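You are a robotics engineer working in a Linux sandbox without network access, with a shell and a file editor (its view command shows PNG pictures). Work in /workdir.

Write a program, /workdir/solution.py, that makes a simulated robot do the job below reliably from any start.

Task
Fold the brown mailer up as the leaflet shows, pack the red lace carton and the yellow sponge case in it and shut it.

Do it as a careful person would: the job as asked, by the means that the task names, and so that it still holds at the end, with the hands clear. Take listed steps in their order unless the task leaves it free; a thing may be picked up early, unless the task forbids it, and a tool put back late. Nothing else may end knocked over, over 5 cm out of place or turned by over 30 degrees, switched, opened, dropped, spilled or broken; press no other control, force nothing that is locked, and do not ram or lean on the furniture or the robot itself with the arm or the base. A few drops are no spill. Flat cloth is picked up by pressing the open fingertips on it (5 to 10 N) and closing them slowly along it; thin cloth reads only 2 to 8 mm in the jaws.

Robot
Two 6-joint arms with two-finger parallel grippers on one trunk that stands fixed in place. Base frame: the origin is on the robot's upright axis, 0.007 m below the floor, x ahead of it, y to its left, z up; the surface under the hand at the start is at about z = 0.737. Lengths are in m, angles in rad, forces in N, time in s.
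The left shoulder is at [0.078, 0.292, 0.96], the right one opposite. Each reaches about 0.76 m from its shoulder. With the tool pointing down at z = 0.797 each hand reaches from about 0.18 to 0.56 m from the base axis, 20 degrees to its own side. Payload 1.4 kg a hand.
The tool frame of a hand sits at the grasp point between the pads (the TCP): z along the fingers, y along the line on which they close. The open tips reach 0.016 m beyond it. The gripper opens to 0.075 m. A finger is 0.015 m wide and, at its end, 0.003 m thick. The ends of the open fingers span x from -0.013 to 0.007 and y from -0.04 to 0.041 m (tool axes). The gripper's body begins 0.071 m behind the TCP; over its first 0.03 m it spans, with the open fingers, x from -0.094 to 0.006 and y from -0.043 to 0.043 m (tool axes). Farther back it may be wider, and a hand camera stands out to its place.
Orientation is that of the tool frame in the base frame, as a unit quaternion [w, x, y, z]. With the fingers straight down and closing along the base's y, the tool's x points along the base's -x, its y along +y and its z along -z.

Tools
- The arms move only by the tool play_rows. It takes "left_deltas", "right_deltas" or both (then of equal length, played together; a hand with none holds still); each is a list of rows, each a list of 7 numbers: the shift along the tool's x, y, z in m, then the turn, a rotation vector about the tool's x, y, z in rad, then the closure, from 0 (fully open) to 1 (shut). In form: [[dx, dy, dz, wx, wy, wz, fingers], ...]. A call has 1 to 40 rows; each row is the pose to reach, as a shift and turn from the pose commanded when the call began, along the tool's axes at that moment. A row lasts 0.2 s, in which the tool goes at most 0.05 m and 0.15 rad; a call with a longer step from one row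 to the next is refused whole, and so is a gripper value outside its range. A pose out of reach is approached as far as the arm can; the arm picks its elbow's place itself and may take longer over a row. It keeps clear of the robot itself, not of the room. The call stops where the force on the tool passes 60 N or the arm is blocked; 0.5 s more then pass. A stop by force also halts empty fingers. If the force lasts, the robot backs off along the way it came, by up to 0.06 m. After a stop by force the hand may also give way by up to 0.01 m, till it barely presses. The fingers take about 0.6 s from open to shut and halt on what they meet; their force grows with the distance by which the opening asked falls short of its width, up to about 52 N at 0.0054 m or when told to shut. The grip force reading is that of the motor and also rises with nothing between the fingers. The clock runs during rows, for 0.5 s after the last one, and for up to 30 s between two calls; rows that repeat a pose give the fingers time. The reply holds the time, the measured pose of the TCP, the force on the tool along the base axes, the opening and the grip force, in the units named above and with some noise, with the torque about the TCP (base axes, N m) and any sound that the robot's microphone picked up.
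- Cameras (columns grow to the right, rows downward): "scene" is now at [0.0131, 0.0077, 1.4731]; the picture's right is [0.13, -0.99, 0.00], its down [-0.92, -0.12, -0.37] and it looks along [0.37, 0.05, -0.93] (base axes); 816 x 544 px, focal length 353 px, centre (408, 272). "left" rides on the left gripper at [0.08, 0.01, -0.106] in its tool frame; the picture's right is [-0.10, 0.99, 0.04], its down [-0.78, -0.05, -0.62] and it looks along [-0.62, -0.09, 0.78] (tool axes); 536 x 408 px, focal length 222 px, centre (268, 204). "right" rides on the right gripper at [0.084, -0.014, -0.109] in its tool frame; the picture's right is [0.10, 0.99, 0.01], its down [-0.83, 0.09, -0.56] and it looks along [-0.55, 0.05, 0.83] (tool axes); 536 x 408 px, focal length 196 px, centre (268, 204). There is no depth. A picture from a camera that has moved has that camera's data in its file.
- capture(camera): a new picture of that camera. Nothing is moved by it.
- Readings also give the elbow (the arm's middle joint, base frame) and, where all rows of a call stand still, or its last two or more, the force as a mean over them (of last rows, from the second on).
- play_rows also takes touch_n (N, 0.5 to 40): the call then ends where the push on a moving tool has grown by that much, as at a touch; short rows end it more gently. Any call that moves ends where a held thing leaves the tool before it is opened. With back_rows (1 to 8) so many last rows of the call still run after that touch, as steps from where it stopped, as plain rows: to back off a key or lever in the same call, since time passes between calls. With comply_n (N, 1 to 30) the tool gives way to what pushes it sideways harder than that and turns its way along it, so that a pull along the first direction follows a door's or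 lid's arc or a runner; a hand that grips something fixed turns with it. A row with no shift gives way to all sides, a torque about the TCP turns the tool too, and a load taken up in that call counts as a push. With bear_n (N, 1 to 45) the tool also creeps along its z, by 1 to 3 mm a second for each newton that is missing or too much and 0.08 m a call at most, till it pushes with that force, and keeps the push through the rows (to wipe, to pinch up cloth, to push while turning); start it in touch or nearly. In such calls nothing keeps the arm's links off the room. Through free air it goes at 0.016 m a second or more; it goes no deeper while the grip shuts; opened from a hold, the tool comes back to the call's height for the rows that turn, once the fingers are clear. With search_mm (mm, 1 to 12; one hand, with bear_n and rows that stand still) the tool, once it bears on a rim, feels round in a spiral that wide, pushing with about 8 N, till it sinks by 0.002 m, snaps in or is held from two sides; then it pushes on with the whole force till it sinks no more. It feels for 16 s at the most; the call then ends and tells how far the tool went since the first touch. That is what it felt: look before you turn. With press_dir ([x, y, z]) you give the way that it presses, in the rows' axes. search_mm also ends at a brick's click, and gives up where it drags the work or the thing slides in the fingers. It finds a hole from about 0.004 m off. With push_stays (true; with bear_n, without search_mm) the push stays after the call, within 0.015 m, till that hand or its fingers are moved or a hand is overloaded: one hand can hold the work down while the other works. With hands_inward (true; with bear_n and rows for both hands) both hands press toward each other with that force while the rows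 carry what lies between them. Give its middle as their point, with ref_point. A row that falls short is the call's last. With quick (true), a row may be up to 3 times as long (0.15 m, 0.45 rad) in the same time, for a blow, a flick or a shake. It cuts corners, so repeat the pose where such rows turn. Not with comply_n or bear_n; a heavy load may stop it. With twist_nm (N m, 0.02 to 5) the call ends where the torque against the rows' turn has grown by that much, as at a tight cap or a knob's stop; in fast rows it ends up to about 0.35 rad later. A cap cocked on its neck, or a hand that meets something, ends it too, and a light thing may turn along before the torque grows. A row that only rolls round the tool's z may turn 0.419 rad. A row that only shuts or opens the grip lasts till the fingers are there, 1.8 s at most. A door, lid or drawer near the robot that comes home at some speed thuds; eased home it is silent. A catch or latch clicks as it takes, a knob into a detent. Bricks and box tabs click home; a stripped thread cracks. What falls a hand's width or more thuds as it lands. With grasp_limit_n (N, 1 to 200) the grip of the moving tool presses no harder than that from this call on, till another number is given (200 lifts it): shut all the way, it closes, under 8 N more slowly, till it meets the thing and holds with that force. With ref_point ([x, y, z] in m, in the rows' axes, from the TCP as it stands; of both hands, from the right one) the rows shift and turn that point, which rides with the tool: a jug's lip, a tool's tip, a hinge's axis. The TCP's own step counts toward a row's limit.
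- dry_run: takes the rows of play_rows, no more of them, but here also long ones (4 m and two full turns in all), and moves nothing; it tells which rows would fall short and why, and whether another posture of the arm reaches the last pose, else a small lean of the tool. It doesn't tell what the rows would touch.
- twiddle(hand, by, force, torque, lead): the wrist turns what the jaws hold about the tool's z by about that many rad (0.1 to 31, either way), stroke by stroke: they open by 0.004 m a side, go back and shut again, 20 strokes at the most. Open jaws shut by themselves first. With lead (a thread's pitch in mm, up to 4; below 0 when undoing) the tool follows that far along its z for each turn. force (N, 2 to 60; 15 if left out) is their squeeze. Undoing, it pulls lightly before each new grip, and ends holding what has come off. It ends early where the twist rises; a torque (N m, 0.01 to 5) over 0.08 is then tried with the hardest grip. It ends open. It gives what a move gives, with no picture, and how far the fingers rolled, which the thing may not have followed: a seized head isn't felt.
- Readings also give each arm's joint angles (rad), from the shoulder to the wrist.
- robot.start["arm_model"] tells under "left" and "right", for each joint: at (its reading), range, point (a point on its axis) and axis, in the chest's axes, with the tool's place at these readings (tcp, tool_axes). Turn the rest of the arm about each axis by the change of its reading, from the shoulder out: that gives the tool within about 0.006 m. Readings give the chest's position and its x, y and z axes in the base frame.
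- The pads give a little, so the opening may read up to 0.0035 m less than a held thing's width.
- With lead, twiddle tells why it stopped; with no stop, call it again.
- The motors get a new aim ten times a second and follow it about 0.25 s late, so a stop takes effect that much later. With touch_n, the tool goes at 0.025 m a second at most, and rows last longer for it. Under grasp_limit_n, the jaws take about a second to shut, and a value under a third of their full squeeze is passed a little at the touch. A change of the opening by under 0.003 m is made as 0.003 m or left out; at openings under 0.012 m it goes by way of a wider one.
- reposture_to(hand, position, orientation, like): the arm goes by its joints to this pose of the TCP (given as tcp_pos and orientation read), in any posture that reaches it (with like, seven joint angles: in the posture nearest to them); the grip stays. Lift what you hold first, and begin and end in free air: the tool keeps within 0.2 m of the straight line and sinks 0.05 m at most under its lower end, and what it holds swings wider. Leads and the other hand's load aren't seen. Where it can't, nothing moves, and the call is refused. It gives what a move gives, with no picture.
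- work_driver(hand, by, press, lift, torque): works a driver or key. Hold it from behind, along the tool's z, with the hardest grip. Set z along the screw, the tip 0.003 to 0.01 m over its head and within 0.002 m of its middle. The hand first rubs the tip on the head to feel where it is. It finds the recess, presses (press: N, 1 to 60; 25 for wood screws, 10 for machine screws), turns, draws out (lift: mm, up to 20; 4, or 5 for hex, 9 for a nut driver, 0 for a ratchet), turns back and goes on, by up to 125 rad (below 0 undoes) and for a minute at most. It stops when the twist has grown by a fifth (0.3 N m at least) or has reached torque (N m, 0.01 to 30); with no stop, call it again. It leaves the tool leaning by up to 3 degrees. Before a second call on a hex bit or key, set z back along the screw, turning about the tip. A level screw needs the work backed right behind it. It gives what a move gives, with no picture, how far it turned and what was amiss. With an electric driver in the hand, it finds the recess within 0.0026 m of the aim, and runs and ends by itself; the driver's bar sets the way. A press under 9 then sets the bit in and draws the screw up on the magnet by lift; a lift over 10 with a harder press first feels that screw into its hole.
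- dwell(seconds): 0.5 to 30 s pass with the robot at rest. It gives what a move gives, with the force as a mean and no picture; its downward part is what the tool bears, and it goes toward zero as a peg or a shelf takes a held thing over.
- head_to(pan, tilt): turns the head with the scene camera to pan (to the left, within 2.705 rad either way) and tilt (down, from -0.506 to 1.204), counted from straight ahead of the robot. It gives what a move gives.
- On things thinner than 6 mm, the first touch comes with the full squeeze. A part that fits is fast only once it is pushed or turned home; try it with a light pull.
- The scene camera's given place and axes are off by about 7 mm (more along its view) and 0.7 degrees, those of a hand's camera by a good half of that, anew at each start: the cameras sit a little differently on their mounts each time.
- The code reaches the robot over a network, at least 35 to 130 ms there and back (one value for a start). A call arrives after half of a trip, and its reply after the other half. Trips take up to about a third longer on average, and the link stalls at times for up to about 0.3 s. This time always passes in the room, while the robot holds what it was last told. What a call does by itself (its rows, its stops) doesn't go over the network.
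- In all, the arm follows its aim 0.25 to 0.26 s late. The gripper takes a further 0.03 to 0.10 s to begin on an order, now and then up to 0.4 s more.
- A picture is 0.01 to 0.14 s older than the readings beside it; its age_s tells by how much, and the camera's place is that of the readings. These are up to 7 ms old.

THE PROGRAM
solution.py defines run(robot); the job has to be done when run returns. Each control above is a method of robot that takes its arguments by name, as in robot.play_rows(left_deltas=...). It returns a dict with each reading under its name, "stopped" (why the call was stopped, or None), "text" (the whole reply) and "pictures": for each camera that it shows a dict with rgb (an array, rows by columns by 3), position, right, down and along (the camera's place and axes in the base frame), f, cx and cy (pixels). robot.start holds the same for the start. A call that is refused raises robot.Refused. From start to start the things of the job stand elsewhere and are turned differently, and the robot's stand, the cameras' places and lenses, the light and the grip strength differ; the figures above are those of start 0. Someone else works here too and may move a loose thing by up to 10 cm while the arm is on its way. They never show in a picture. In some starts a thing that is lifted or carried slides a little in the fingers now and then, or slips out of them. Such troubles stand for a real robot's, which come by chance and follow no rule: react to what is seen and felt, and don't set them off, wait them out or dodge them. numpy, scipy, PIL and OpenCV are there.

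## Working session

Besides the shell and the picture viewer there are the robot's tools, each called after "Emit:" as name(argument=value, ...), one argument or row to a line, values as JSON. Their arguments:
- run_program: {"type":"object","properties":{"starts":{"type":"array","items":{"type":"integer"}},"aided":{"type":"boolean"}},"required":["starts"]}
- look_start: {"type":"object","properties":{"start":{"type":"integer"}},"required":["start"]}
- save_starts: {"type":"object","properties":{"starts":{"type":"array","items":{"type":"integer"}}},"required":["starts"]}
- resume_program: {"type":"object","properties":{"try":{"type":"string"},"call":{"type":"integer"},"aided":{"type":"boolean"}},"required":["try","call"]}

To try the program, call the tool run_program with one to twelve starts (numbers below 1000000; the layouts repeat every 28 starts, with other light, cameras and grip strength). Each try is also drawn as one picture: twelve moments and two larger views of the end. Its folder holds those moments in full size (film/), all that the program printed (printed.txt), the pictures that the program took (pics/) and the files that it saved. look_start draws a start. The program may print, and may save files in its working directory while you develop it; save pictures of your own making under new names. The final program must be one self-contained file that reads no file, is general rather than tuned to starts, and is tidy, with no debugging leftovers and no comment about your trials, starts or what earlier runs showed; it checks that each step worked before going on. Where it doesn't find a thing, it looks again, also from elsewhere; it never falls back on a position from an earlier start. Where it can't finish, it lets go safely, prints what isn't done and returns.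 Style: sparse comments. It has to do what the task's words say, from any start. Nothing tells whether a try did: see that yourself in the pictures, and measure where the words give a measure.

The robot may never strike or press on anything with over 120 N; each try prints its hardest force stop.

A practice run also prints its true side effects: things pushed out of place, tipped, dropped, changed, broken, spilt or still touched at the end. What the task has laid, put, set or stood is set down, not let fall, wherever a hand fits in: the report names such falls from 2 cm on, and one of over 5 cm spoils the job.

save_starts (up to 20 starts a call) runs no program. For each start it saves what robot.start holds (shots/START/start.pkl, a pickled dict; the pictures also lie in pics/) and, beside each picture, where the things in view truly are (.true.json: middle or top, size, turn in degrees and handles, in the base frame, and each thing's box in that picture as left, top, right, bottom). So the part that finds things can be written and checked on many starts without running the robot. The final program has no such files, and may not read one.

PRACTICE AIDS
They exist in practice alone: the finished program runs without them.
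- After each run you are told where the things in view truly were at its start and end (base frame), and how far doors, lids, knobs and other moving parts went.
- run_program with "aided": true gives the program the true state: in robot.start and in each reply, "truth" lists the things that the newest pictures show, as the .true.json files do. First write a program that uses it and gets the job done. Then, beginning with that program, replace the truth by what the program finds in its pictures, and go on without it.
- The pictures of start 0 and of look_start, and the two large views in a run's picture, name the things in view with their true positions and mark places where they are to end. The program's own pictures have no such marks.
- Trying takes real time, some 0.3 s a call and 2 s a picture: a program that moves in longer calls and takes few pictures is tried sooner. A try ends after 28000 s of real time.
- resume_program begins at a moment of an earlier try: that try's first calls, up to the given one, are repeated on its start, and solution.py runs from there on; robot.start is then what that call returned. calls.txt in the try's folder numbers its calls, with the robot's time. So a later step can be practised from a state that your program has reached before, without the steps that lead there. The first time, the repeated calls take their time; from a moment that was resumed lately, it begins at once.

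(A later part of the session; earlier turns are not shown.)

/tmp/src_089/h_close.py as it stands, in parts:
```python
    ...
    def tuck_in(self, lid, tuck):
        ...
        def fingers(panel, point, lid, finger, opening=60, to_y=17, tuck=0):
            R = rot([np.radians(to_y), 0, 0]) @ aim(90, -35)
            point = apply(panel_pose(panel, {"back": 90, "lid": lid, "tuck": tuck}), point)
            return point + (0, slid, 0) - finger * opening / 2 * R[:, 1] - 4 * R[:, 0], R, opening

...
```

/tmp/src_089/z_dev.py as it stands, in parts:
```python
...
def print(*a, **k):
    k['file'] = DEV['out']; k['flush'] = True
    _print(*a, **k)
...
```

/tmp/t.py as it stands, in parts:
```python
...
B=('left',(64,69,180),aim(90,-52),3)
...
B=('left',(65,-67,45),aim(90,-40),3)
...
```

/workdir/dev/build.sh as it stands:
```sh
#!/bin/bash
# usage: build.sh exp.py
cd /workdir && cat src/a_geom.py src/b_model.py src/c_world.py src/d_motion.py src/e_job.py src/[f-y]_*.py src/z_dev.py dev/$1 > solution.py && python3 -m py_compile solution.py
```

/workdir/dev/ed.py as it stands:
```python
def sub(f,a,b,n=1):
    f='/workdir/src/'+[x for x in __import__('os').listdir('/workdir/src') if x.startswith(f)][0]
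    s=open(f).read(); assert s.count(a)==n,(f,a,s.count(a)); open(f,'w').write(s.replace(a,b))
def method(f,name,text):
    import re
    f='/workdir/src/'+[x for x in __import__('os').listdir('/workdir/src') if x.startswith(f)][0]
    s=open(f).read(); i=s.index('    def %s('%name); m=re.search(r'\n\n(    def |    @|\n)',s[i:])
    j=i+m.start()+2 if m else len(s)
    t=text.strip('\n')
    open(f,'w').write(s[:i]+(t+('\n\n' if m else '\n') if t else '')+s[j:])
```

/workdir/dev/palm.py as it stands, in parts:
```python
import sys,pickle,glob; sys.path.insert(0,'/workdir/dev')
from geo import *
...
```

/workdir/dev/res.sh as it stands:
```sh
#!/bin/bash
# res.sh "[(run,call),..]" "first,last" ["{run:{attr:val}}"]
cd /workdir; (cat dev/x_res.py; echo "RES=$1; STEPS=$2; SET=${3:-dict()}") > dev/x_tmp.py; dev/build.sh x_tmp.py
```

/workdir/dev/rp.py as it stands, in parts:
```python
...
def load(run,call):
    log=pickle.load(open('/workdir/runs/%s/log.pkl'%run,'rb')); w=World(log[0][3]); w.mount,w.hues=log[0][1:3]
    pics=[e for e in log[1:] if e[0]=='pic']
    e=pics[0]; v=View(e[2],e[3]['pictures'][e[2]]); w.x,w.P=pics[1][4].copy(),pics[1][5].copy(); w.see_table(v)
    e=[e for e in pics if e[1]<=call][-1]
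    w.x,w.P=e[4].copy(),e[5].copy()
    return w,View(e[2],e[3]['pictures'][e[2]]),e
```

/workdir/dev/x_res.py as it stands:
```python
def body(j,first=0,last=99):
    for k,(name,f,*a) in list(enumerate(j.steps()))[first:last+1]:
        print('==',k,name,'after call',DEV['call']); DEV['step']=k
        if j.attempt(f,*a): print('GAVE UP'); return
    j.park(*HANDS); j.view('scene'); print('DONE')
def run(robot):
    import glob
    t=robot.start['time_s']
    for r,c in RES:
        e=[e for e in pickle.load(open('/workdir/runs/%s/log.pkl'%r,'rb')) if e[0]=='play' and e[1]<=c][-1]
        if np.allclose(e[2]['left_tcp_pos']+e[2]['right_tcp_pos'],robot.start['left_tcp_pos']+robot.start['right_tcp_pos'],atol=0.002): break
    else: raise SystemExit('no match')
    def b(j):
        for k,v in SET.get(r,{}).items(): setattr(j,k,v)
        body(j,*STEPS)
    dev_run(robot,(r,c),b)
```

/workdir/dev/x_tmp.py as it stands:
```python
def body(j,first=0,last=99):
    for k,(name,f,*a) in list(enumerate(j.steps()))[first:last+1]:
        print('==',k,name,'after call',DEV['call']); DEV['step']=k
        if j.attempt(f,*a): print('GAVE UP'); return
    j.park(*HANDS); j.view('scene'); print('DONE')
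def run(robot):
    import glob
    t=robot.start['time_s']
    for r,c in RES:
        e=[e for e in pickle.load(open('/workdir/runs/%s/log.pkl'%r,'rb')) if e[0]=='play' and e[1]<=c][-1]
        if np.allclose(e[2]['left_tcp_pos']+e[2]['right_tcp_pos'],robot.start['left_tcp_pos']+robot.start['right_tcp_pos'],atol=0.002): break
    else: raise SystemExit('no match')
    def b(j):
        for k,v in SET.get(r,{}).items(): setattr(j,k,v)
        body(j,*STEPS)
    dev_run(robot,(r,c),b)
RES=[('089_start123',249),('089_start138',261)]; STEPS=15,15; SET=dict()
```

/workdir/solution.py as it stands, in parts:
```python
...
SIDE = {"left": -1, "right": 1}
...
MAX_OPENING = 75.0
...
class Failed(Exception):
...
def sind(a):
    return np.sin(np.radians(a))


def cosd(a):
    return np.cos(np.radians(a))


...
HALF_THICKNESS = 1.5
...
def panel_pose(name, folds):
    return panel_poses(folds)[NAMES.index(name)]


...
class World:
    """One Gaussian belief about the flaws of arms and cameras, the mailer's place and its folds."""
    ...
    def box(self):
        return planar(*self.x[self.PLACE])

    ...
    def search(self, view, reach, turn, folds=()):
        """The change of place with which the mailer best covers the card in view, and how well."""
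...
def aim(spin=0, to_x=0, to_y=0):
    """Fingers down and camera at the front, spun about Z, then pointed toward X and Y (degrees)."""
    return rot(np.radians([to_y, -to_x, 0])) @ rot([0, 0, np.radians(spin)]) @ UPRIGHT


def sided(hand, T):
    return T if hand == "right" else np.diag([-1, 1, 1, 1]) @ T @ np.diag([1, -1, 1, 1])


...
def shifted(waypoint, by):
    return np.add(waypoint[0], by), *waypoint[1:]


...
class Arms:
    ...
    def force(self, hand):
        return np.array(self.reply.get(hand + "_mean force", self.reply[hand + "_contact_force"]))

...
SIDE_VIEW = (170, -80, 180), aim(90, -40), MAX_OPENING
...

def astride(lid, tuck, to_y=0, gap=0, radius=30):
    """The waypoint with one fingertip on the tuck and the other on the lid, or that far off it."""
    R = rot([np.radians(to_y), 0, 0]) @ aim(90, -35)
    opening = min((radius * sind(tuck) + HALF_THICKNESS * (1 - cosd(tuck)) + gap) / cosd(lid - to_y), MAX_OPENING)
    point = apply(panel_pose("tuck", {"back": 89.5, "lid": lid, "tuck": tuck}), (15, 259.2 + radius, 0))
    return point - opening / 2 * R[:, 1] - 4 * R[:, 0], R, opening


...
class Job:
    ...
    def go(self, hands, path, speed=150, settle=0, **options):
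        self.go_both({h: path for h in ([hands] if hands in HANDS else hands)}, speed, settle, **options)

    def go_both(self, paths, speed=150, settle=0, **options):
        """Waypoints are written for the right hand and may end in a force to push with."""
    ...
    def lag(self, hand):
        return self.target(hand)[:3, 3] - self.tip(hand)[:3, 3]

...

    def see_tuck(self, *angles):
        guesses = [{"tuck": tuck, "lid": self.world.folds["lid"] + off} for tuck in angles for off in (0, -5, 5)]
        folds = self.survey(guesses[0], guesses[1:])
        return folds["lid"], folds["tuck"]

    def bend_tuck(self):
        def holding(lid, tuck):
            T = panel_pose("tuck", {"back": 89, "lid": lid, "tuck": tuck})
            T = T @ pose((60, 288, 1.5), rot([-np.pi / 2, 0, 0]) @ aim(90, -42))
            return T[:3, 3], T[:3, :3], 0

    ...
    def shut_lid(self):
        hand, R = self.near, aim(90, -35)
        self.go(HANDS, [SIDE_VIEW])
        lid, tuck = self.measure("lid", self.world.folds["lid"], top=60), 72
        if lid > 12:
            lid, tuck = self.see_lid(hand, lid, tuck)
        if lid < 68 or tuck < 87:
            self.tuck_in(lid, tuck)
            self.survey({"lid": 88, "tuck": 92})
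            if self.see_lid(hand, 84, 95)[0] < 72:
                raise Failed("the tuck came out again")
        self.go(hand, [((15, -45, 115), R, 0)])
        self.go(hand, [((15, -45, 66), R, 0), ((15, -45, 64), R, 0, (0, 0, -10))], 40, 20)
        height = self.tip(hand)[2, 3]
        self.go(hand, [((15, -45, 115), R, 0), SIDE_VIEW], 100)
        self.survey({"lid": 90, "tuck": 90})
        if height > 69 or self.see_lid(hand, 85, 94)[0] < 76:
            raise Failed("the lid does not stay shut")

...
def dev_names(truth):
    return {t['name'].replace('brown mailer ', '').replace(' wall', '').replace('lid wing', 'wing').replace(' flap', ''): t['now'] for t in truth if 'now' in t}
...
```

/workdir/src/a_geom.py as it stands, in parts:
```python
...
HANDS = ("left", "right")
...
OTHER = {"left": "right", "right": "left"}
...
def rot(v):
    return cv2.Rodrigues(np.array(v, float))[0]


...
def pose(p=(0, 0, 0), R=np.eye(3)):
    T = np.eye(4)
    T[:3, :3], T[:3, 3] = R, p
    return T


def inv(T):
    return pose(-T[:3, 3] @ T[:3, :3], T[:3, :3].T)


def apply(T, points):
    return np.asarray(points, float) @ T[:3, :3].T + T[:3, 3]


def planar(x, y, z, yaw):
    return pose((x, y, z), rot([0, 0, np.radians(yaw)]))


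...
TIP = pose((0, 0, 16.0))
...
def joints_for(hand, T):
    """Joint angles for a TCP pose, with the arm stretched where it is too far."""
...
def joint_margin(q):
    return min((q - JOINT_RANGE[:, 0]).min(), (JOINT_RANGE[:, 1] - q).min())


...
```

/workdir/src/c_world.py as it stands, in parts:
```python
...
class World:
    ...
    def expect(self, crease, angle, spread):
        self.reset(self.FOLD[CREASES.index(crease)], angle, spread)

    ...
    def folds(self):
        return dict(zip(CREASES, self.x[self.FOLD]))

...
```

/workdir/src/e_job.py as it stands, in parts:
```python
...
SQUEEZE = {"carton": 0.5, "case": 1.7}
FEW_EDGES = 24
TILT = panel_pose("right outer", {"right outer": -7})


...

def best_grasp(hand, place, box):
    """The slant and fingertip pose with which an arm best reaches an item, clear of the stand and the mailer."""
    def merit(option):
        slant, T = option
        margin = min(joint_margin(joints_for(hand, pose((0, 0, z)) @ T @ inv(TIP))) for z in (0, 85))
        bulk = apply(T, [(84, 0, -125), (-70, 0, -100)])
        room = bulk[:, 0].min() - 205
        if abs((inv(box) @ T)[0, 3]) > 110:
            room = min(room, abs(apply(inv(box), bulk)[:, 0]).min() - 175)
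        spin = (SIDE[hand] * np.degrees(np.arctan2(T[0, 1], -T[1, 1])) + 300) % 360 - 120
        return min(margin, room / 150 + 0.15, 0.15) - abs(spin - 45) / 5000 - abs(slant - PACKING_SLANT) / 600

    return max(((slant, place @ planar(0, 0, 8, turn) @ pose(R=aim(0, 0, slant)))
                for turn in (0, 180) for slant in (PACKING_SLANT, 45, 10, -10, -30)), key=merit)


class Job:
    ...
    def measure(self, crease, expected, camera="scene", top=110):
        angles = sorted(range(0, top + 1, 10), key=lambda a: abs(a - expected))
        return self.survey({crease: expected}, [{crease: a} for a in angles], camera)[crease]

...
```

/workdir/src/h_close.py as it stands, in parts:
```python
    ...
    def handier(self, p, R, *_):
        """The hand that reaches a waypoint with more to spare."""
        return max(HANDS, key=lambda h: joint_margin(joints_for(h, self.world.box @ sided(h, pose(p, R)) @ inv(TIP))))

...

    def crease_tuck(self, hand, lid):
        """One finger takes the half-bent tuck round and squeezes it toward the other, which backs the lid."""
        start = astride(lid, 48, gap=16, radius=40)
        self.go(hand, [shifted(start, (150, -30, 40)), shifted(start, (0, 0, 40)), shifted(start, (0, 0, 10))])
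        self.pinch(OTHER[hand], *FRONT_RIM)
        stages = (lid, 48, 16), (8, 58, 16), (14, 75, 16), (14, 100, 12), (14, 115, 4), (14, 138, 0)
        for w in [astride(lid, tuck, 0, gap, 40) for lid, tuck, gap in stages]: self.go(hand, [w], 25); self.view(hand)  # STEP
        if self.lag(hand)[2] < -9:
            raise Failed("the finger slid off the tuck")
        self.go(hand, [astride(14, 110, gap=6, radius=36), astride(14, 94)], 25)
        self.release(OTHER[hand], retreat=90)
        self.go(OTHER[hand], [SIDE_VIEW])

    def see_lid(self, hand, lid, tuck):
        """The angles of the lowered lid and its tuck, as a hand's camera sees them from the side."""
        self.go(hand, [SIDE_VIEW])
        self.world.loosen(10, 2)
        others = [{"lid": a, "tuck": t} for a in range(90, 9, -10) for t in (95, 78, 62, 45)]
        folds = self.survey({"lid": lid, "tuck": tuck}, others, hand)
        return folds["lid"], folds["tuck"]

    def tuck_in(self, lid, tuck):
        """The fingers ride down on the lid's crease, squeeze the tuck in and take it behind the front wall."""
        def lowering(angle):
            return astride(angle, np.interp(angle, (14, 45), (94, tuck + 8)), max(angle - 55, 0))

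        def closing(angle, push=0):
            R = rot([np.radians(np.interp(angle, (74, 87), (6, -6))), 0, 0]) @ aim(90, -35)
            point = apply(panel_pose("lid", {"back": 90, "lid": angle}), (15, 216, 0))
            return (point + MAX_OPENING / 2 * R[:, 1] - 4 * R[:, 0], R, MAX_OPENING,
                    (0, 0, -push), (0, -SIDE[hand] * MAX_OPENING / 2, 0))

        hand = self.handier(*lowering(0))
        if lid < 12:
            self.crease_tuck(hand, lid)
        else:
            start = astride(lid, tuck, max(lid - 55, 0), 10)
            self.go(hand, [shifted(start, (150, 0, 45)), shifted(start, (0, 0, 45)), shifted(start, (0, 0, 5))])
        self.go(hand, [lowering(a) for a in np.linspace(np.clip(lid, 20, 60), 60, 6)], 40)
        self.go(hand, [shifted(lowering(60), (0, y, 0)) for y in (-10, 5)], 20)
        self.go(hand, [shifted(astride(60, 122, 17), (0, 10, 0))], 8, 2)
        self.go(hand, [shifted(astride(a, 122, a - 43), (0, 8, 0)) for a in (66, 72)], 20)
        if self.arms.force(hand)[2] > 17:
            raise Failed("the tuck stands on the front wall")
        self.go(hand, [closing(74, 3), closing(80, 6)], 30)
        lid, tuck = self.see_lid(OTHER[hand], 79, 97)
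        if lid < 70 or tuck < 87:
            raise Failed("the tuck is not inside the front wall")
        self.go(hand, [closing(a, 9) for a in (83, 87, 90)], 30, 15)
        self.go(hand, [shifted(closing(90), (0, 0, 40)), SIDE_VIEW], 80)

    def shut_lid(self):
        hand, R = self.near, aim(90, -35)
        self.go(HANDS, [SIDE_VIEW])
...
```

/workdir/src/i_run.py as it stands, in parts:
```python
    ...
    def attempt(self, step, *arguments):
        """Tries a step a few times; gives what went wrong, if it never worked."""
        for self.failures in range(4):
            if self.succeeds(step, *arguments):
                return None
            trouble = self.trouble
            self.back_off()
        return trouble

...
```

```bash
cd /workdir && cat > dev/tk.py <<'EOF'
import pickle,sys,re
run=sys.argv[1]; a,b=int(sys.argv[2]),int(sys.argv[3])
log=pickle.load(open('/workdir/runs/%s/log.pkl'%run,'rb'))
lines={int(m[1]):l.strip() for l in open('/workdir/runs/%s/log.txt'%run) for m in [re.match(r'#(\d+)',l)] if m}
for e in log:
    if e[0] in('pic','play') and a<=e[1]<=b:
        r=e[3] if e[0]=='pic' else e[2]
        t={t['name'][13:]:t for t in r.get('truth',[])}
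        s=' '.join('%s=%.0f'%(k[:4],t[k]['now']) for k in ('lid','tuck flap') if k in t)
        if '' in t: s+=' B%.0f,%.0f,%.0f'%(t['']['centre'][0]*1e3,t['']['centre'][1]*1e3,t['']['yaw'])+(' tilt%s'%t['']['tilt'] if t['']['tilt'] else '')
        if e[0]=='pic': print('   pic',e[2],s)
        else: print(e[1],' '.join(re.findall(r'[LR] \[\S+ e\S+ F\S+ w\d+',lines.get(e[1],''))),s)
EOF
python3 dev/tk.py 091_start123 252 282; grep -n "RETRY\|seen" runs/091_start123/log.txt | cut -c1-60; ls runs/091_start123/pics/*.png | xargs -n1 basename | tr '\n' ' '
```

```text
252 R [12,70,237] e[0,-2,1] F[-3,8,2] w46 lid=-0 tuck=52 B419,-3,-91
253 L [-66,-69,49] e[2,-2,0] F[-2,-4,2] w36 lid=-0 tuck=52 B419,-3,-91
254 L [-65,-69,49] e[3,-2,0] F[0,3,0] w3 lid=-0 tuck=52 B419,-3,-91
255 R [12,72,226] e[1,-1,0] F[0,1,1] w46 lid=-0 tuck=52 B419,-3,-91
   pic right lid=-0 tuck=52 B419,-3,-91
257 R [11,43,214] e[-1,3,1] F[-1,6,2] w52 lid=8 tuck=54 B419,-3,-91
   pic right lid=8 tuck=54 B419,-3,-91
259 R [10,27,198] e[-2,2,2] F[-1,5,4] w57 lid=14 tuck=73 B419,-3,-91
   pic right lid=14 tuck=73 B658,276,-84
261 R [10,24,183] e[-1,-3,5] F[0,1,5] w54 lid=16 tuck=95 B658,276,-84
   pic right lid=16 tuck=95 B658,276,-84
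263 R [9,22,172] e[-3,-4,3] F[1,0,6] w44 lid=11 tuck=113 B658,276,-84
   pic right lid=10 tuck=113 B658,276,-84
265 R [7,29,163] e[-4,-3,5] F[1,0,6] w29 lid=12 tuck=137 B658,276,-84
   pic right lid=12 tuck=137 B658,276,-84
267 R [10,26,185] e[-2,2,0] F[-1,0,0] w32 lid=10 tuck=106 B658,276,-84
268 L [-132,-70,108] e[0,-2,0] F[0,1,-2] w37 lid=10 tuck=106 B658,276,-84
269 L [-169,-78,181] e[1,2,1] F[0,-4,-2] w75 lid=10 tuck=106 B658,276,-84
270 R [7,-38,116] e[-5,1,3] F[-1,3,2] w52 lid=57 tuck=92 B658,276,-84
271 R [8,-38,115] e[-3,-4,2] F[2,-5,2] w52 lid=58 tuck=87 B658,276,-84
272 R [9,-20,109] e[-3,-2,1] F[-1,2,1] w38 lid=64 tuck=91 B658,276,-84
273 R [10,-27,90] e[-2,0,3] F[1,-1,3] w38 lid=72 tuck=89 B658,276,-84
274 R [13,-56,82] e[-5,6,5] F[2,-4,3] w75 lid=82 tuck=70 B658,276,-84
275 L [-169,-77,181] e[1,3,1] F[1,-1,-1] w75 lid=82 tuck=70 B658,276,-84
   pic left lid=82 tuck=70 B658,276,-84
277 R [13,-69,77] e[-7,-5,13] F[3,-4,17] w74 lid=87 tuck=43 B658,276,-84
278 R [170,-80,180] e[0,0,0] F[0,0,-2] w75 lid=55 tuck=55 B658,276,-84
   pic scene lid=55 tuck=55 B680,363,-84
280 R [170,-80,180] e[0,0,0] F[-1,-1,0] w75 lid=55 tuck=55 B680,363,-84
   pic right lid=55 tuck=55 B680,363,-84
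282 L [-172,-93,181] e[0,2,1] F[2,-3,-2] w75 R [172,-76,180] e[0,2,1] F[-2,-3,-1] w75 lid=55 tuck=55 B680,363,-84
4:  seen 1 scene 326 of 396 [421.   -3.4 731.3 -90.4] front=
31:  seen 2 left 173 of 415 [441.1  -2.4 731.5 -89.6] front=
35:  seen 3 scene 309 of 376 [442.6  -6.2 731.5 -89.4] front
38:  seen 4 right 286 of 367 [440.1  -5.  731.8 -89.6] front
39:RETRY shut_lid the tuck came out again
292_scene.png 294_scene.png 299_right.png 301_right.png 303_right.png 305_right.png 307_right.png 309_right.png 320_left.png 323_scene.png 325_right.png 
```

```bash
cd /workdir && sed -i "s/t={t\['name'\]\[13:\]:t for t in r.get('truth',\[\])}/t={t['name'][13:]:t for t in r.get('truth',[]) if t['name'].startswith('brown m')}/" dev/tk.py && cat > dev/scan2.py <<'EOF'
import sys,glob,re,pickle
sys.path.insert(0,'/workdir')
import numpy as np
import solution as S
from solution import *
import builtins; print=builtins.print
places=[]
for d in sorted(glob.glob('/workdir/runs/0[78]*_start*')):
    try: t=open(d+'/log.txt').read()
    except: continue
    m=re.search(r'== \d+ shut the lid.*?seen \d+ scene \d+ of \d+ \[(.*?)\]',t,re.S)
    if m: places.append(tuple(round(float(x)) for x in m[1].split()))
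places=sorted(set(places)); P=np.array(places); print(len(P),P.min(0),P.max(0))
log=pickle.load(open('/workdir/runs/089_start123/log.pkl','rb')); w=World(log[0][3])
def wedged(lid,to_y,to_x=-35,s=36,opening=29):
    R=rot([np.radians(to_y),0,0])@aim(90,to_x)
    point=apply(panel_pose('lid',{'back':89.5,'lid':lid}),(15,259.2-s,0))
    return point+opening/2*R[:,1]-4*R[:,0],R
def mg(h,pl,p,R): return joint_margin(joints_for(h,planar(*pl)@sided(h,pose(p,R))@inv(TIP)))
for lid,to_y in ((0,0),(14,-10),(14,0),(37,0),(72,29),(72,35),(72,42),(72,50)):
    out=[]
    for pl in places:
        h=max(HANDS,key=lambda h:mg(h,pl,*astride(0,48,0,16,40)[:2]))
        out.append((mg(h,pl,*wedged(lid,to_y)),mg(OTHER[h],pl,*wedged(lid,to_y))))
    o=np.array(out); print(lid,to_y,np.round(np.percentile(o,[0,10,50],axis=0).T,2).tolist())
EOF
python3 dev/scan2.py; sed -n '/^def joints_for/,/^def give/p' src/a_geom.py
```

```text
21 [385 -68 724 -94] [431  53 739 -86]
0 0 [[0.59, 0.62, 0.65], [0.29, 0.49, 0.58]]
14 -10 [[0.37, 0.4, 0.45], [-0.21, 0.27, 0.38]]
14 0 [[0.66, 0.69, 0.73], [0.54, 0.62, 0.69]]
37 0 [[0.8, 0.84, 0.88], [0.74, 0.79, 0.84]]
72 29 [[0.47, 0.58, 0.68], [0.6, 0.68, 0.75]]
72 35 [[0.39, 0.5, 0.6], [0.52, 0.6, 0.67]]
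72 42 [[0.31, 0.42, 0.53], [0.44, 0.51, 0.59]]
72 50 [[0.24, 0.34, 0.46], [0.37, 0.44, 0.51]]
def joints_for(hand, T):
    """Joint angles for a TCP pose, with the arm stretched where it is too far."""
    s, R = SIDE[hand], T[:3, :3]
    w = T[:3, 3] - R @ WRIST_TO_TCP - [60, -300 * s, 960]
    azimuth = np.arctan2(w[1], w[0])
    A = rot([0, 0, -azimuth]) @ R
    swing, pitch = -np.arcsin(A[1, 2]), np.arctan2(A[0, 2], A[2, 2]) % (2 * np.pi)
    B = rot([-swing, 0, 0]) @ rot([0, -pitch, 0]) @ A
    r = np.hypot(w[0], w[1]) - 20 - 74.1 * np.sin(pitch)
    z = w[2] - 74.1 * np.cos(pitch)
    upper, fore = 264.0, np.hypot(60, 245)
    c = (r * r + z * z - upper ** 2 - fore ** 2) / (2 * upper * fore)
    bend = np.arccos(np.clip(c, -1, 1))
    shoulder = np.arctan2(r, z) - np.arctan2(fore * np.sin(bend), upper + fore * np.cos(bend))
    elbow = bend + np.arctan2(60, 245)
    return np.array([s * azimuth, shoulder, elbow, pitch - shoulder - elbow,
                     np.pi / 2 + s * swing, s * np.arctan2(B[1, 0], B[0, 0])])


def joint_margin(q):
    return min((q - JOINT_RANGE[:, 0]).min(), (JOINT_RANGE[:, 1] - q).min())


def chain(hand, q):
    """The TCP pose, and a point on and the direction of each joint's axis."""
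    s = SIDE[hand]
    R = rot([0, 0, s * q[0]])
    points = [np.array([60, -300.0 * s, 960])]
    axes = [np.array([0, 0, 1.0 * s])] + [R[:, 1]] * 3
    points.append(points[0] + 20 * R[:, 0])
    for angle, link in zip(q[1:4], ([0, 0, 264], [-60, 0, 245], [0, 0, 74.1])):
        R = R @ rot([0, angle, 0])
        points.append(points[-1] + R @ link)
    axes.append(s * R[:, 0])
    R = R @ rot([s * (q[4] - np.pi / 2), 0, 0]) @ rot([0, 0, s * q[5]])
    axes.append(s * R[:, 2])
    return pose(points[-1] + R @ WRIST_TO_TCP, R), np.array(points + points[-1:]), np.array(axes)


def within_reach(hand, T):
    """The TCP pose itself or, near a joint's limit, one that leans a little about the fingertips."""
    q = joints_for(hand, T)
    if joint_margin(q) > 0.04:
        return T
    bounds = JOINT_RANGE.T + [[0.04], [-0.04]]
    fit = least_squares(lambda q: between(chain(hand, q)[0] @ TIP, T @ TIP) * [1, 1, 1, 20, 20, 20],
                        np.clip(q, *bounds), bounds=bounds)
    print('  LEAN', hand, q, np.degrees(np.linalg.norm(fit.fun) / 20).round()) if np.linalg.norm(fit.fun) > 1 else 0  # DEV
    if np.linalg.norm(fit.fun) > 6:
        raise Failed(f"a pose is out of the {hand} arm's reach")
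    return chain(hand, fit.x)[0]


def error_basis(hand, q):
    """Columns: what one standard deviation of each flaw of the arm does to the TCP."""
    T, points, axes = chain(hand, q)
    tcp, along = T[:3, 3], T[:3, 2]

    def turns(a, p):
        return np.hstack([np.cross(a, tcp - p), a])

    def shifts(a):
        return np.hstack([a, 0 * a])

    centres = np.array([points[0], points[1:3].mean(0), points[2:4].mean(0), points[4],
                        points[4] + 10 * along, points[4] + 80 * along])
    weights = np.outer([0, 1.3, 0.85, 0.46, 0.35, 0.75], [0, 0, -9.81e-3])
    load = np.array([np.cross(centres[j:] - points[j], weights[j:]).sum(0) @ axes[j]
                     for j in range(6)])
    J = turns(axes, points)
    travel = q - [0.5, 0.6, 1.6, 0.8, 1.57, 0]
    return np.vstack([J * np.c_[[0.01, 0.01, 0.012, 0.03, 0.025, 0.03]],
                      (J * np.c_[load * [0, 0.0005, 0.002, 0.01, 0.03, 0]])[1:5],
                      J * np.c_[0.004 * travel],
                      0.01 * turns(np.eye(3)[:2], points[0]),
                      5 * shifts(np.eye(3)),
                      1.5 * shifts(unit(np.diff(points[1:5], axis=0)))]).T


ARM_FLAWS = 24


def give(hand, tip, force, contact=(0, 0, 0)):
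```

```bash
cd /workdir && cat > /tmp/e.py <<'EOF'
import sys; sys.path.insert(0,'/workdir/dev')
from ed import *
sub('e','''def astride(lid, tuck, to_y=0, gap=0, radius=30):''','''def astride(lid, tuck, gap=0, radius=40):''')
sub('e','''    R = rot([np.radians(to_y), 0, 0]) @ aim(90, -35)
    opening = min(''','''    to_y = max(lid - 34, 0)
    R = rot([np.radians(to_y), 0, 0]) @ aim(90, -35)
    opening = min(''')
s=open('/workdir/src/h_close.py').read()
a=s.index("    def crease_tuck"); b=s.index("    def see_lid")
s=s[:a]+s[b:]
open('/workdir/src/h_close.py','w').write(s)
method('h','tuck_in','''    def tuck_in(self, lid, tuck):
        """One hand squeezes the tuck against the lid and takes it down behind the front wall; the other steadies the box."""
        def steadying(height, push=0):
            return (105, -45, height), aim(0, -35, 10), 0, (0, 0, -push)

        def closing(angle, push=0):
            R = rot([np.radians(np.interp(angle, (74, 87), (6, -6))), 0, 0]) @ aim(90, -35)
            point = apply(panel_pose("lid", {"back": 90, "lid": angle}), (15, 216, 0))
            return (point + MAX_OPENING / 2 * R[:, 1] - 4 * R[:, 0], R, MAX_OPENING,
                    (0, 0, -push), (0, -SIDE[hand] * MAX_OPENING / 2, 0))

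        start, low = astride(lid, tuck, 16), np.clip(lid, 14, 55)
        hand = self.handier(*start)
        other = OTHER[hand]
        self.go_both({hand: [shifted(start, (150, -30, 40)), shifted(start, (0, 0, 40)), shifted(start, (0, 0, 10))],
                      other: [shifted(steadying(120), (50, 0, 0)), steadying(85)]})
        self.go(other, [steadying(65), steadying(64, 9)], 40)
        stages = (lid, tuck, 16), (max(lid, 8), tuck + 10, 16), (low, 80, 16), (low, 100, 12), (low, 115, 4), (low, 138, 0)
        self.go(hand, [astride(*stage) for stage in stages], 25, 10)
        if self.lag(hand)[2] < -10:
            raise Failed("the finger slid off the tuck")
        self.go(hand, [astride(a, 132, radius=33) for a in np.linspace(max(low, 34), 72, 5)], 30)
        if self.arms.force(hand)[2] > 17:
            raise Failed("the tuck stands on the front wall")
        self.go(hand, [closing(74, 3), closing(80, 6)], 20)
        self.go(other, [steadying(85), shifted(steadying(120), (50, 0, 0))])
        lid, tuck = self.see_lid(other, 79, 97)
        if lid < 70 or tuck < 87:
            raise Failed("the tuck is not inside the front wall")
        self.go(hand, [closing(a, 9) for a in (83, 87, 90)], 30, 15)
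        self.go(hand, [shifted(closing(90), (0, 0, 40)), SIDE_VIEW], 80)
''')
EOF
python3 /tmp/e.py && dev/res.sh "[('089_start123',249),('089_start138',261)]" 15,15; sed -i 's/for self.failures in range(4)/for self.failures in range(1)/' solution.py
```

```text
(no output)
```

Emit:
resume_program(
  try="089_start123",
  call=249,
  aided=true,
)

```text
start 123: the program ran to its end; ended at 581 s after 15 calls; force stops 0; side effects: none; picture: runs/092_start123/film.png
truly, at the start (base frame, m): brown mailer middle [0.399, -0.06, 0.73], turned -83.0 degrees; red lace carton middle [0.331, 0.341, 0.738], turned -103.0 degrees; brown mailer inside top [0.403, -0.06, 0.732], turned -83.0 degrees; yellow sponge case middle [0.519, -0.398, 0.738], turned 25.0 degrees; brown mailer left front ear middle [0.287, 0.063, 0.73], turned to -0.0 degrees (shut 90.0, open 0.0); brown mailer left wall top middle [0.379, 0.114, 0.73], turned to 0.0 degrees (shut 90.0, open 0.0); brown mailer left outer wall middle [0.383, 0.079, 0.73], turned to 0.0 degrees (shut 90.0, open 0.0); brown mailer left inner wall middle [0.375, 0.148, 0.73], turned to 0.0 degrees (shut 90.0, open 0.0); brown mailer front wall middle [0.302, -0.072, 0.73], turned to 0.0 degrees (shut 90.0, open 0.0); brown mailer left back ear middle [0.48, 0.085, 0.73], turned to 0.0 degrees (shut 90.0, open 0.0); brown mailer right inner wall middle [0.424, -0.268, 0.73], turned to 0.0 degrees (shut 90.0, open 0.0); brown mailer right front ear middle [0.319, -0.205, 0.73], turned to -0.0 degrees (shut 90.0, open 0.0); brown mailer back wall middle [0.497, -0.049, 0.73], turned to -0.0 degrees (shut 90.0, open 0.0); brown mailer right wall top middle [0.42, -0.234, 0.73], turned to 0.0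 degrees (shut 90.0, open 0.0); brown mailer right outer wall middle [0.416, -0.199, 0.73], turned to 0.0 degrees (shut 90.0, open 0.0); brown mailer left lid wing middle [0.58, 0.083, 0.73], turned to 0.0 degrees (shut 90.0, open 0.0)
truly, at the end (base frame, m): brown mailer middle [0.417, -0.006, 0.73], turned -91.0 degrees; red lace carton middle [0.426, 0.033, 0.741], turned 180.0 degrees; brown mailer inside top [0.421, -0.006, 0.732], turned -91.0 degrees; yellow sponge case middle [0.43, -0.046, 0.741], turned -2.0 degrees; brown mailer right lid wing middle [0.416, -0.104, 0.819], turned to 88.3 degrees (shut 90.0, open 0.0); brown mailer right wall top middle [0.416, -0.112, 0.793], turned to 90.8 degrees (shut 90.0, open 0.0); brown mailer left lid wing middle [0.418, 0.091, 0.819], turned to 88.0 degrees (shut 90.0, open 0.0); brown mailer left wall top middle [0.418, 0.099, 0.793], turned to 89.6 degrees (shut 90.0, open 0.0); brown mailer right outer wall middle [0.416, -0.115, 0.762], turned to 89.6 degrees (shut 90.0, open 0.0); brown mailer right inner wall middle [0.416, -0.108, 0.762], turned to 88.6 degrees (shut 90.0, open 0.0); brown mailer left outer wall middle [0.418, 0.102, 0.762], turned to 89.6 degrees (shut 90.0, open 0.0); brown mailer left inner wall middle [0.418, 0.095, 0.762], turned to 89.8 degrees (shut 90.0, open 0.0); brown mailer lid middle [0.433, -0.007, 0.835], turned to 48.2 degrees (shut 90.0, open 0.0); brown mailer tuck flap middle [0.362, -0.006, 0.86], turned to 79.3 degrees (shut 90.0, open 0.0); brown mailer front wall middle [0.351, -0.006, 0.761], turned to 89.7 degrees (shut 90.0, open 0.0); brown mailer back wall middle [0.483, -0.007, 0.762], turned to 91.2 degrees (shut 90.0, open 0.0)
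truly, parts that move: brown mailer left front ear turns from 90 (shut) to 0 (open) degrees: -0 at the start, -0 to -0 on the way, -0 at the end; brown mailer left wall top turns from 90 (shut) to 0 (open) degrees: 0 at the start, 0 to 89.6 on the way, 89.6 at the end; brown mailer left outer wall turns from 90 (shut) to 0 (open) degrees: 0 at the start, 0 to 90.4 on the way, 89.6 at the end; brown mailer left inner wall turns from 90 (shut) to 0 (open) degrees: 0 at the start, 0 to 89.8 on the way, 89.8 at the end; brown mailer front wall turns from 90 (shut) to 0 (open) degrees: 0 at the start, 0 to 89.7 on the way, 89.7 at the end; brown mailer left back ear turns from 90 (shut) to 0 (open) degrees: 0 at the start, 0 to 0 on the way, 0 at the end; brown mailer right inner wall turns from 90 (shut) to 0 (open) degrees: 0 at the start, 0 to 88.6 on the way, 88.6 at the end; brown mailer right front ear turns from 90 (shut) to 0 (open) degrees: -0 at the start, -0 to -0 on the way, -0 at the end
```

```bash
cd /workdir && python3 dev/tk.py 092_start123 252 290; grep "RETRY\|seen\|DONE\|Error" runs/092_start123/log.txt | sed 's/front=.* back=[0-9]*//; s/Lfe.*//' | cut -c1-100
```

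```text
252 L [-104,-46,85] e[1,-1,0] F[0,0,2] w0 R [11,65,223] e[-1,-2,1] F[-4,10,2] w55 lid=-0 tuck=52 B419,-3,-91
253 L [-105,-47,64] e[8,0,9] F[-2,-1,11] w0 lid=-0 tuck=52 B419,-3,-91
254 R [7,24,162] e[-4,-8,3] F[-1,1,5] w29 lid=18 tuck=134 B420,-3,-90
255 R [6,-30,94] e[-6,3,7] F[0,0,5] w32 lid=65 tuck=137 B420,-3,-90
256 R [11,-51,83] e[-7,11,6] F[-1,1,5] w75 lid=78 tuck=79 B420,-3,-90
257 L [-155,-47,119] e[0,-2,-1] F[0,0,-1] w0 lid=78 tuck=79 B420,-3,-90
258 L [-171,-81,179] e[-1,-1,-1] F[1,3,0] w75 lid=79 tuck=79 B420,-3,-90
   pic left lid=79 tuck=79 B420,-3,-90
260 L [-171,-80,178] e[-1,-1,-1] F[-1,-5,0] w75 R [10,-49,85] e[-1,2,2] F[2,-5,2] w75 lid=78 tuck=79 B420,-3,-90
261 L [-191,-81,199] e[-1,-1,-2] F[0,-1,-3] w75 lid=77 tuck=79 B420,-3,-90
262 R [79,-52,181] e[0,0,-1] F[-2,0,-2] w75 lid=48 tuck=79 B417,-6,-91
263 L [-216,-12,109] e[-1,-1,-1] F[0,-1,1] w0 lid=48 tuck=79 B417,-6,-91
264 R [215,-9,110] e[0,0,0] F[1,-1,0] w0 lid=48 tuck=79 B417,-6,-91
  seen 1 scene 326 of 397 [421.1  -3.4 731.3 -90.4]  lid=-4 tuck=48 
  seen 2 left 196 of 335 [419.5  -2.6 731.5 -90.3]  lid=78 tuck=81 
RETRY shut_lid the tuck is not inside the front wall
```

```bash
cd /workdir && cat > /tmp/e.py <<'EOF'
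import sys; sys.path.insert(0,'/workdir/dev')
from ed import *
sub('e','to_y = max(lid - 34, 0)','to_y = np.clip(lid - 34, 0, 40)')
sub('h','''(low, 138, 0)''','''(low, 134, 0)''')
sub('h','''        self.go(hand, [astride(a, 132, radius=33) for a in np.linspace(max(low, 34), 72, 5)], 30)''','''        self.go(hand, [(*astride(a, 128, radius=33), (0, 0, -3)) for a in np.linspace(max(low, 34), 79, 5)], 40)''')
sub('h','''[closing(74, 3), closing(80, 6)]''','''[closing(78, 4), closing(81, 6)]''')
sub('h','''(74, 87), (6, -6)''','''(78, 87), (6, -6)''')
EOF
python3 /tmp/e.py && dev/res.sh "[('089_start123',249),('089_start138',261),('092_start123',264)]" 15,15; sed -i 's/for self.failures in range(4)/for self.failures in range(1)/' solution.py
cat > dev/tk <<'EOF'
#!/bin/bash
cd /workdir; python3 dev/tk.py $1 $2 ${3:-999}; grep "RETRY\|seen\|DONE\|Error" runs/$1/log.txt | sed 's/front=.* back=[0-9]*//; s/Lfe.*//' | cut -c1-100 | tail -${4:-8}
EOF
chmod +x dev/tk
```

```text
(no output)
```

Emit:
resume_program(
  try="089_start123",
  call=249,
  aided=true,
)

```text
start 123: the program ran to its end; ended at 591 s after 23 calls; force stops 0; side effects: none; picture: runs/093_start123/film.png
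truly, at the start (base frame, m): brown mailer middle [0.399, -0.06, 0.73], turned -83.0 degrees; red lace carton middle [0.331, 0.341, 0.738], turned -103.0 degrees; brown mailer inside top [0.403, -0.06, 0.732], turned -83.0 degrees; yellow sponge case middle [0.519, -0.398, 0.738], turned 25.0 degrees; brown mailer left front ear middle [0.287, 0.063, 0.73], turned to -0.0 degrees (shut 90.0, open 0.0); brown mailer left wall top middle [0.379, 0.114, 0.73], turned to 0.0 degrees (shut 90.0, open 0.0); brown mailer left outer wall middle [0.383, 0.079, 0.73], turned to 0.0 degrees (shut 90.0, open 0.0); brown mailer left inner wall middle [0.375, 0.148, 0.73], turned to 0.0 degrees (shut 90.0, open 0.0); brown mailer front wall middle [0.302, -0.072, 0.73], turned to 0.0 degrees (shut 90.0, open 0.0); brown mailer left back ear middle [0.48, 0.085, 0.73], turned to 0.0 degrees (shut 90.0, open 0.0); brown mailer right inner wall middle [0.424, -0.268, 0.73], turned to 0.0 degrees (shut 90.0, open 0.0); brown mailer right front ear middle [0.319, -0.205, 0.73], turned to -0.0 degrees (shut 90.0, open 0.0); brown mailer back wall middle [0.497, -0.049, 0.73], turned to -0.0 degrees (shut 90.0, open 0.0); brown mailer right wall top middle [0.42, -0.234, 0.73], turned to 0.0 degrees (shut 90.0, open 0.0); brown mailer right outer wall middle [0.416, -0.199, 0.73], turned to 0.0 degrees (shut 90.0, open 0.0); brown mailer left lid wing middle [0.58, 0.083, 0.73], turned to 0.0 degrees (shut 90.0, open 0.0)
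truly, at the end (base frame, m): brown mailer middle [0.405, -0.014, 0.73], turned -97.0 degrees; red lace carton middle [0.418, 0.026, 0.741], turned 174.0 degrees; brown mailer right wall top middle [0.391, -0.118, 0.793], turned to 90.8 degrees (shut 90.0, open 0.0); brown mailer right outer wall middle [0.391, -0.122, 0.762], turned to 89.6 degrees (shut 90.0, open 0.0); brown mailer right inner wall middle [0.392, -0.115, 0.762], turned to 88.6 degrees (shut 90.0, open 0.0); brown mailer right lid wing middle [0.392, -0.111, 0.767], turned to 89.1 degrees (shut 90.0, open 0.0); brown mailer left wall top middle [0.418, 0.09, 0.793], turned to 89.5 degrees (shut 90.0, open 0.0); brown mailer left outer wall middle [0.419, 0.094, 0.762], turned to 89.6 degrees (shut 90.0, open 0.0); brown mailer left inner wall middle [0.418, 0.086, 0.762], turned to 89.8 degrees (shut 90.0, open 0.0); brown mailer left lid wing middle [0.417, 0.083, 0.767], turned to 89.1 degrees (shut 90.0, open 0.0); brown mailer lid middle [0.405, -0.014, 0.791], turned to 91.0 degrees (shut 90.0, open 0.0); brown mailer front wall middle [0.338, -0.006, 0.761], turned to 89.3 degrees (shut 90.0, open 0.0); lace holder middle [0.68, 0.363, 0.736], turned -84.0 degrees; brown mailer tuck flap middle [0.341, -0.006, 0.76], turned to 88.6 degrees (shut 90.0, open 0.0)
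truly, parts that move: brown mailer left front ear turns from 90 (shut) to 0 (open) degrees: -0 at the start, -0 to -0 on the way, -0 at the end; brown mailer left wall top turns from 90 (shut) to 0 (open) degrees: 0 at the start, 0 to 89.6 on the way, 89.5 at the end; brown mailer left outer wall turns from 90 (shut) to 0 (open) degrees: 0 at the start, 0 to 90.4 on the way, 89.6 at the end; brown mailer left inner wall turns from 90 (shut) to 0 (open) degrees: 0 at the start, 0 to 89.8 on the way, 89.8 at the end; brown mailer front wall turns from 90 (shut) to 0 (open) degrees: 0 at the start, 0 to 89.7 on the way, 89.3 at the end; brown mailer left back ear turns from 90 (shut) to 0 (open) degrees: 0 at the start, 0 to 0 on the way, 0 at the end; brown mailer right inner wall turns from 90 (shut) to 0 (open) degrees: 0 at the start, 0 to 88.6 on the way, 88.6 at the end; brown mailer right front ear turns from 90 (shut) to 0 (open) degrees: -0 at the start, -0 to -0 on the way, -0 at the end
```

```bash
cd /workdir && dev/tk 093_start123 252
```

```text
252 L [-104,-46,85] e[1,-1,0] F[0,0,2] w0 R [11,66,223] e[-1,-2,0] F[-4,11,2] w55 lid=-0 tuck=52 B419,-3,-91
253 L [-105,-47,64] e[9,0,9] F[-2,-4,11] w0 lid=-0 tuck=52 B419,-3,-91
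254 R [8,6,166] e[-3,-25,6] F[3,-8,8] w33 lid=32 tuck=106 B419,-3,-91
255 R [8,-37,75] e[-7,1,8] F[1,-1,6] w36 lid=80 tuck=107 B429,-2,-87
256 R [14,-52,79] e[-5,11,5] F[-2,3,5] w75 lid=79 tuck=98 B409,-12,-97
257 L [-157,-45,118] e[-2,0,-2] F[1,5,-2] w0 lid=80 tuck=98 B409,-12,-97
258 L [-170,-80,179] e[0,0,-1] F[0,-4,0] w75 lid=80 tuck=98 B409,-12,-97
   pic left lid=80 tuck=98 B409,-12,-97
260 R [16,-59,71] e[-5,4,6] F[4,-4,12] w75 lid=91 tuck=89 B405,-14,-97
261 R [169,-79,179] e[-1,1,-1] F[-1,3,-1] w75 lid=91 tuck=89 B405,-14,-97
   pic scene lid=91 tuck=89 B405,-14,-97
263 R [170,-79,179] e[0,1,-1] F[-1,-2,0] w75 lid=91 tuck=89 B405,-14,-97
   pic right lid=91 tuck=89 B405,-14,-97
265 R [16,-46,116] e[1,-1,1] F[4,-4,0] w0 lid=91 tuck=89 B405,-14,-97
266 R [17,-47,64] e[-9,3,9] F[1,0,15] w0 lid=91 tuck=89 B405,-14,-97
267 R [169,-79,179] e[-1,1,-1] F[-1,2,0] w75 lid=91 tuck=89 B405,-14,-97
   pic scene lid=91 tuck=89 B405,-14,-97
269 R [170,-80,179] e[0,0,-1] F[-1,-3,-1] w75 lid=91 tuck=89 B405,-14,-97
   pic right lid=91 tuck=89 B405,-14,-97
271 L [-397,-161,199] e[0,0,1] F[2,-4,-1] w0 R [395,-50,197] e[0,0,0] F[-2,-4,-2] w0 lid=91 tuck=89 B405,-14,-97
   pic scene lid=91 tuck=89 B405,-14,-97
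  seen 1 scene 332 of 400 [421.   -3.4 731.3 -90.4]  lid=-4 tuck=48 
  seen 2 left 198 of 349 [409.9 -13.1 731.3 -97.1]  lid=78 tuck=89 
  seen 3 scene 331 of 373 [407.2 -14.8 731.4 -96.9]  lid=87 tuck=87 
  seen 4 right 357 of 449 [405.1 -14.8 731.9 -98.2]  lid=83 tuck=93 
  seen 5 scene 329 of 371 [406.8 -13.8 731.9 -96.8]  lid=89 tuck=87 
  seen 6 right 369 of 454 [404.6 -15.8 732.2 -98. ]  lid=84 tuck=93 
DONE
```

```bash
cd /workdir && cat > dev/lidbias.py <<'EOF'
import sys,glob,re,pickle
sys.path.insert(0,'/workdir')
import numpy as np
from solution import *
import builtins; print=builtins.print
seen=set()
for d in sorted(glob.glob('/workdir/runs/0[78]*_start*')):
    try: t=open(d+'/log.txt').read()
    except: continue
    m=re.search(r'== \d+ shut the lid after call (\d+)',t)
    if not m or d.split('_')[-1] in seen: continue
    seen.add(d.split('_')[-1])
    c=int(m[1]); log=pickle.load(open(d+'/log.pkl','rb')); w=World(log[0][3])
    pic=[e for e in log if e[0]=='pic' and e[1]>c][0]; w.x=pic[-2]
    f={}
    for e in log[1:]:
        if e[1]<=pic[1]+1:
            r=e[3] if e[0]=='pic' else e[2]; f.update(dev_names(r.get('truth',[])))
            for q in r.get('truth',[]):
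                if q['name']=='brown mailer': B=planar(q['centre'][0]*1e3,q['centre'][1]*1e3,0,q['yaw'])
    a=apply(w.box@panel_pose('lid',w.folds),(0,259,1.5)); b=apply(B@panel_pose('lid',f),(0,259,1.5)); a2=apply(w.box@panel_pose('lid',{'back':89.5,'lid':w.folds['lid']}),(0,259,1.5))
    print(d[-12:].strip('/s'),'est %.0f %.0f true %.0f %.0f %.0f dx %.0f %.0f box %.0f'%(w.folds['back'],w.folds['lid'],f['back'],f['lid'],f.get('tuck',-1),(a-b)[0],(a2-b)[0],(w.box-B)[0,3]),end=' | ')
EOF
python3 dev/lidbias.py; sed -n '/def observe/,/def see_table/p' src/c_world.py | head -90
```

```text
070_start0 est 93 -1 true 91 1 51 dx -3 7 box -2 | 071_start23 est 91 1 true 91 2 51 dx 5 10 box 5 | 072_start10 est 90 -2 true 91 -4 54 dx 4 6 box 6 | 072_start6 est 91 0 true 91 1 51 dx -8 -1 box -7 | 076_start1 est 90 2 true 91 0 52 dx 0 2 box -0 | 076_start2 est 94 -1 true 91 2 51 dx -6 8 box -2 | 076_start3 est 94 -2 true 91 1 52 dx 5 21 box 8 | 077_start12 est 93 -3 true 91 -0 53 dx -5 5 box -5 | 077_start14 est 90 1 true 91 -2 53 dx 3 4 box 3 | 077_start15 est 90 1 true 91 0 51 dx -5 -3 box -5 | 077_start7 est 90 1 true 91 -0 52 dx 6 8 box 6 | 078_start18 est 93 -0 true 91 1 51 dx 6 16 box 8 | 078_start19 est 92 -2 true 91 -1 52 dx 4 12 box 5 | 078_start25 est 93 -3 true 91 -1 52 dx -2 11 box 0 | 078_start27 est 93 -2 true 91 -0 52 dx -0 11 box 1 | 089_start121 est 90 1 true 91 -0 52 dx 5 6 box 5 | 089_start123 est 94 -3 true 91 -0 52 dx 1 14 box 2 | 089_start128 est 92 -0 true 91 1 52 dx -2 8 box 0 | 089_start133 est 90 3 true 91 2 53 dx -11 -8 box -11 | 089_start137 est 95 -4 true 91 1 52 dx -2 15 box -1 | 089_start138 est 92 -1 true 91 -1 52 dx -4 3 box -3 |     def observe(self, view, rounds=9):
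        """Fits the belief to a picture; gives the number of edge points that then agree."""
        self.reset(self.PLAY, 0, [0.6, 0.6, 0.5, 0.002, 0.002, 0.002])
        x0, information = self.x.copy(), np.linalg.inv(self.P)
        for k in range(rounds):
            C, J_camera = self.camera(view)
            panel, points, uv, normals = self.outline(view, C)
            if len(uv) < 15:
                self.x = x0
                return 0
            J = self.slopes(view, C, J_camera, panel, points, normals)
            spread = np.sqrt(np.einsum("ni,ni->n", J @ self.P, J))
            reach = np.clip(3 * spread, 0, 40) * 0.65 ** max(k - 1, 0) + 2.5
            offset, found = self.find_edges(view, uv, normals, reach)
            scale = np.maximum(reach / 3.5, 0.8)
            weight = found / (1 + (offset / scale) ** 2) / 1.2 ** 2
            H = information + J.T @ (J * weight[:, None])
            self.x = self.x + np.linalg.solve(H, J.T @ (weight * offset) - information @ (self.x - x0))
        self.P = np.linalg.inv(H)
        agree = found & (abs(offset) < 1.5)
        dev_seen(self, view, uv, agree)  # DEV
        return int(agree.sum())

    def surfaces(self, view):
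        """Which pixels show card and which the table's top."""
        if view.camera not in self.hues:
            level = view.warmth - np.percentile(view.warmth[view.red > 25], 6)
            return (level > 0.23) & (level < 0.75), level < 0.12
        card, table, blueness = self.hues[view.camera]
        share = (view.warmth - table) / (card - table)
        card = (share > 0.72) & (share < 1.7) & (abs(view.blueness - blueness + 0.07) < 0.24)
        return card & self.over_table(view), (share < 0.3) & self.past_fingers(view)

    def past_fingers(self, view):
        """Which pixels are not taken up by the camera's own open fingers."""
        if view.camera not in HANDS:
            return True
        corners = (view.project(self.mount[view.camera], FINGER * (1, s, 1)) for s in (-1, 1))
        return filled(view.red.shape, [cv2.convexHull(np.float32(uv))[:, 0] for uv in corners]) == 0

    def over_table(self, view):
        """Which pixels look toward the table's top."""
        if self.top is None:
            return True
        C, (plan, top) = self.camera(view)[0], self.top
        u, v = np.meshgrid(*map(np.arange, view.size))
        rays = np.c_[(np.c_[u.ravel(), v.ravel()] - view.centre) / view.f, np.ones(u.size)]
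        points = apply(C, 1000 * rays)
        return ((sample(top, plan.cells(points)) > 0) & (points[:, 2] < C[2, 3])).reshape(u.shape)

    def see_table(self, view):
```

```bash
cd /workdir && cat > /tmp/e.py <<'EOF'
import sys; sys.path.insert(0,'/workdir/dev')
from ed import *
s=open('/workdir/src/e_job.py').read()
a=s.index("def astride"); b=s.index("def best_grasp")
s=s[:a]+'''def astride(lid, tuck, gap=0, radius=41):
    """The waypoint with one fingertip on the tuck and the other on the lid, or that far off it."""
    to_y = np.clip(lid - 30, 0, 41)
    R = rot([np.radians(to_y), 0, 0]) @ aim(90, -35)
    opening = min((radius * sind(tuck) + HALF_THICKNESS * (1 - cosd(tuck)) + gap) / cosd(lid - to_y), MAX_OPENING)
    point = apply(panel_pose("tuck", {"back": BACK, "lid": lid, "tuck": tuck}), (15, 259.2 + radius, 0))
    return point - opening / 2 * R[:, 1] - 4 * R[:, 0], R, opening


'''+s[b:]
s=s.replace("FEW_EDGES = 24\n","FEW_EDGES = 24\nBACK = 91\n")
open('/workdir/src/e_job.py','w').write(s)
sub('h','{"back": 89, "lid": lid','{"back": BACK, "lid": lid')
sub('h','{"back": 90, "lid": angle}','{"back": BACK, "lid": angle}')
sub('h','''    def see_tuck(self, *angles):
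''','''    def see_tuck(self, *angles):
        self.world.expect("back", BACK, 0.3)
''')
sub('h','''np.clip(lid, 14, 55)''','''np.clip(lid, 30, 55)''')
sub('h','''        stages = (lid, tuck, 16), (max(lid, 8), tuck + 10, 16), (low, 80, 16), (low, 100, 12), (low, 115, 4), (low, 134, 0)
''','''        stages = (lid, tuck, 16), (max(lid, 15), tuck + 9, 14), (low, 80, 12), (low, 100, 8), (low, 115, 3), (low, 134)
''')
sub('h','''astride(a, 128, radius=33), (0, 0, -3)) for a in np.linspace(max(low, 34), 79, 5)''','''astride(a, 131), (0, 0, -3)) for a in np.linspace(low, 77, 6)''')
sub('h','''        lid, tuck = self.measure("lid", self.world.folds["lid"], top=60), 72''','''        self.world.expect("back", BACK, 0.3)
        lid, tuck = self.measure("lid", self.world.folds["lid"], top=60), 52''')
sub('h','(15, 216, 0)','(15, 212, 0)')
EOF
python3 /tmp/e.py; grep -n "def expect" -A14 src/c_world.py; grep -n "== 15" runs/089_*/log.txt; dev/res.sh "[('089_start123',249),('089_start138',261),('092_start123',264)]" 15,15; sed -i 's/for self.failures in range(4)/for self.failures in range(1)/' solution.py
```

```text
85:    def expect(self, crease, angle, spread):
86-        self.reset(self.FOLD[CREASES.index(crease)], angle, spread)
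87-
88-    def loosen(self, shift, turn):
89-        self.P[self.PLACE, self.PLACE] += np.square([shift, shift, 0, turn])
90-        self.P[self.FOLD, self.FOLD] += 1
91-
92-    @property
93-    def box(self):
94-        return planar(*self.x[self.PLACE])
95-
96-    @property
97-    def folds(self):
98-        return dict(zip(CREASES, self.x[self.FOLD]))
99-
runs/089_start121/log.txt:357:== 15 shut the lid after call 286
runs/089_start123/log.txt:315:== 15 shut the lid after call 249
runs/089_start128/log.txt:310:== 15 shut the lid after call 244
runs/089_start133/log.txt:344:== 15 shut the lid after call 276
runs/089_start137/log.txt:329:== 15 shut the lid after call 259
runs/089_start138/log.txt:333:== 15 shut the lid after call 261
```

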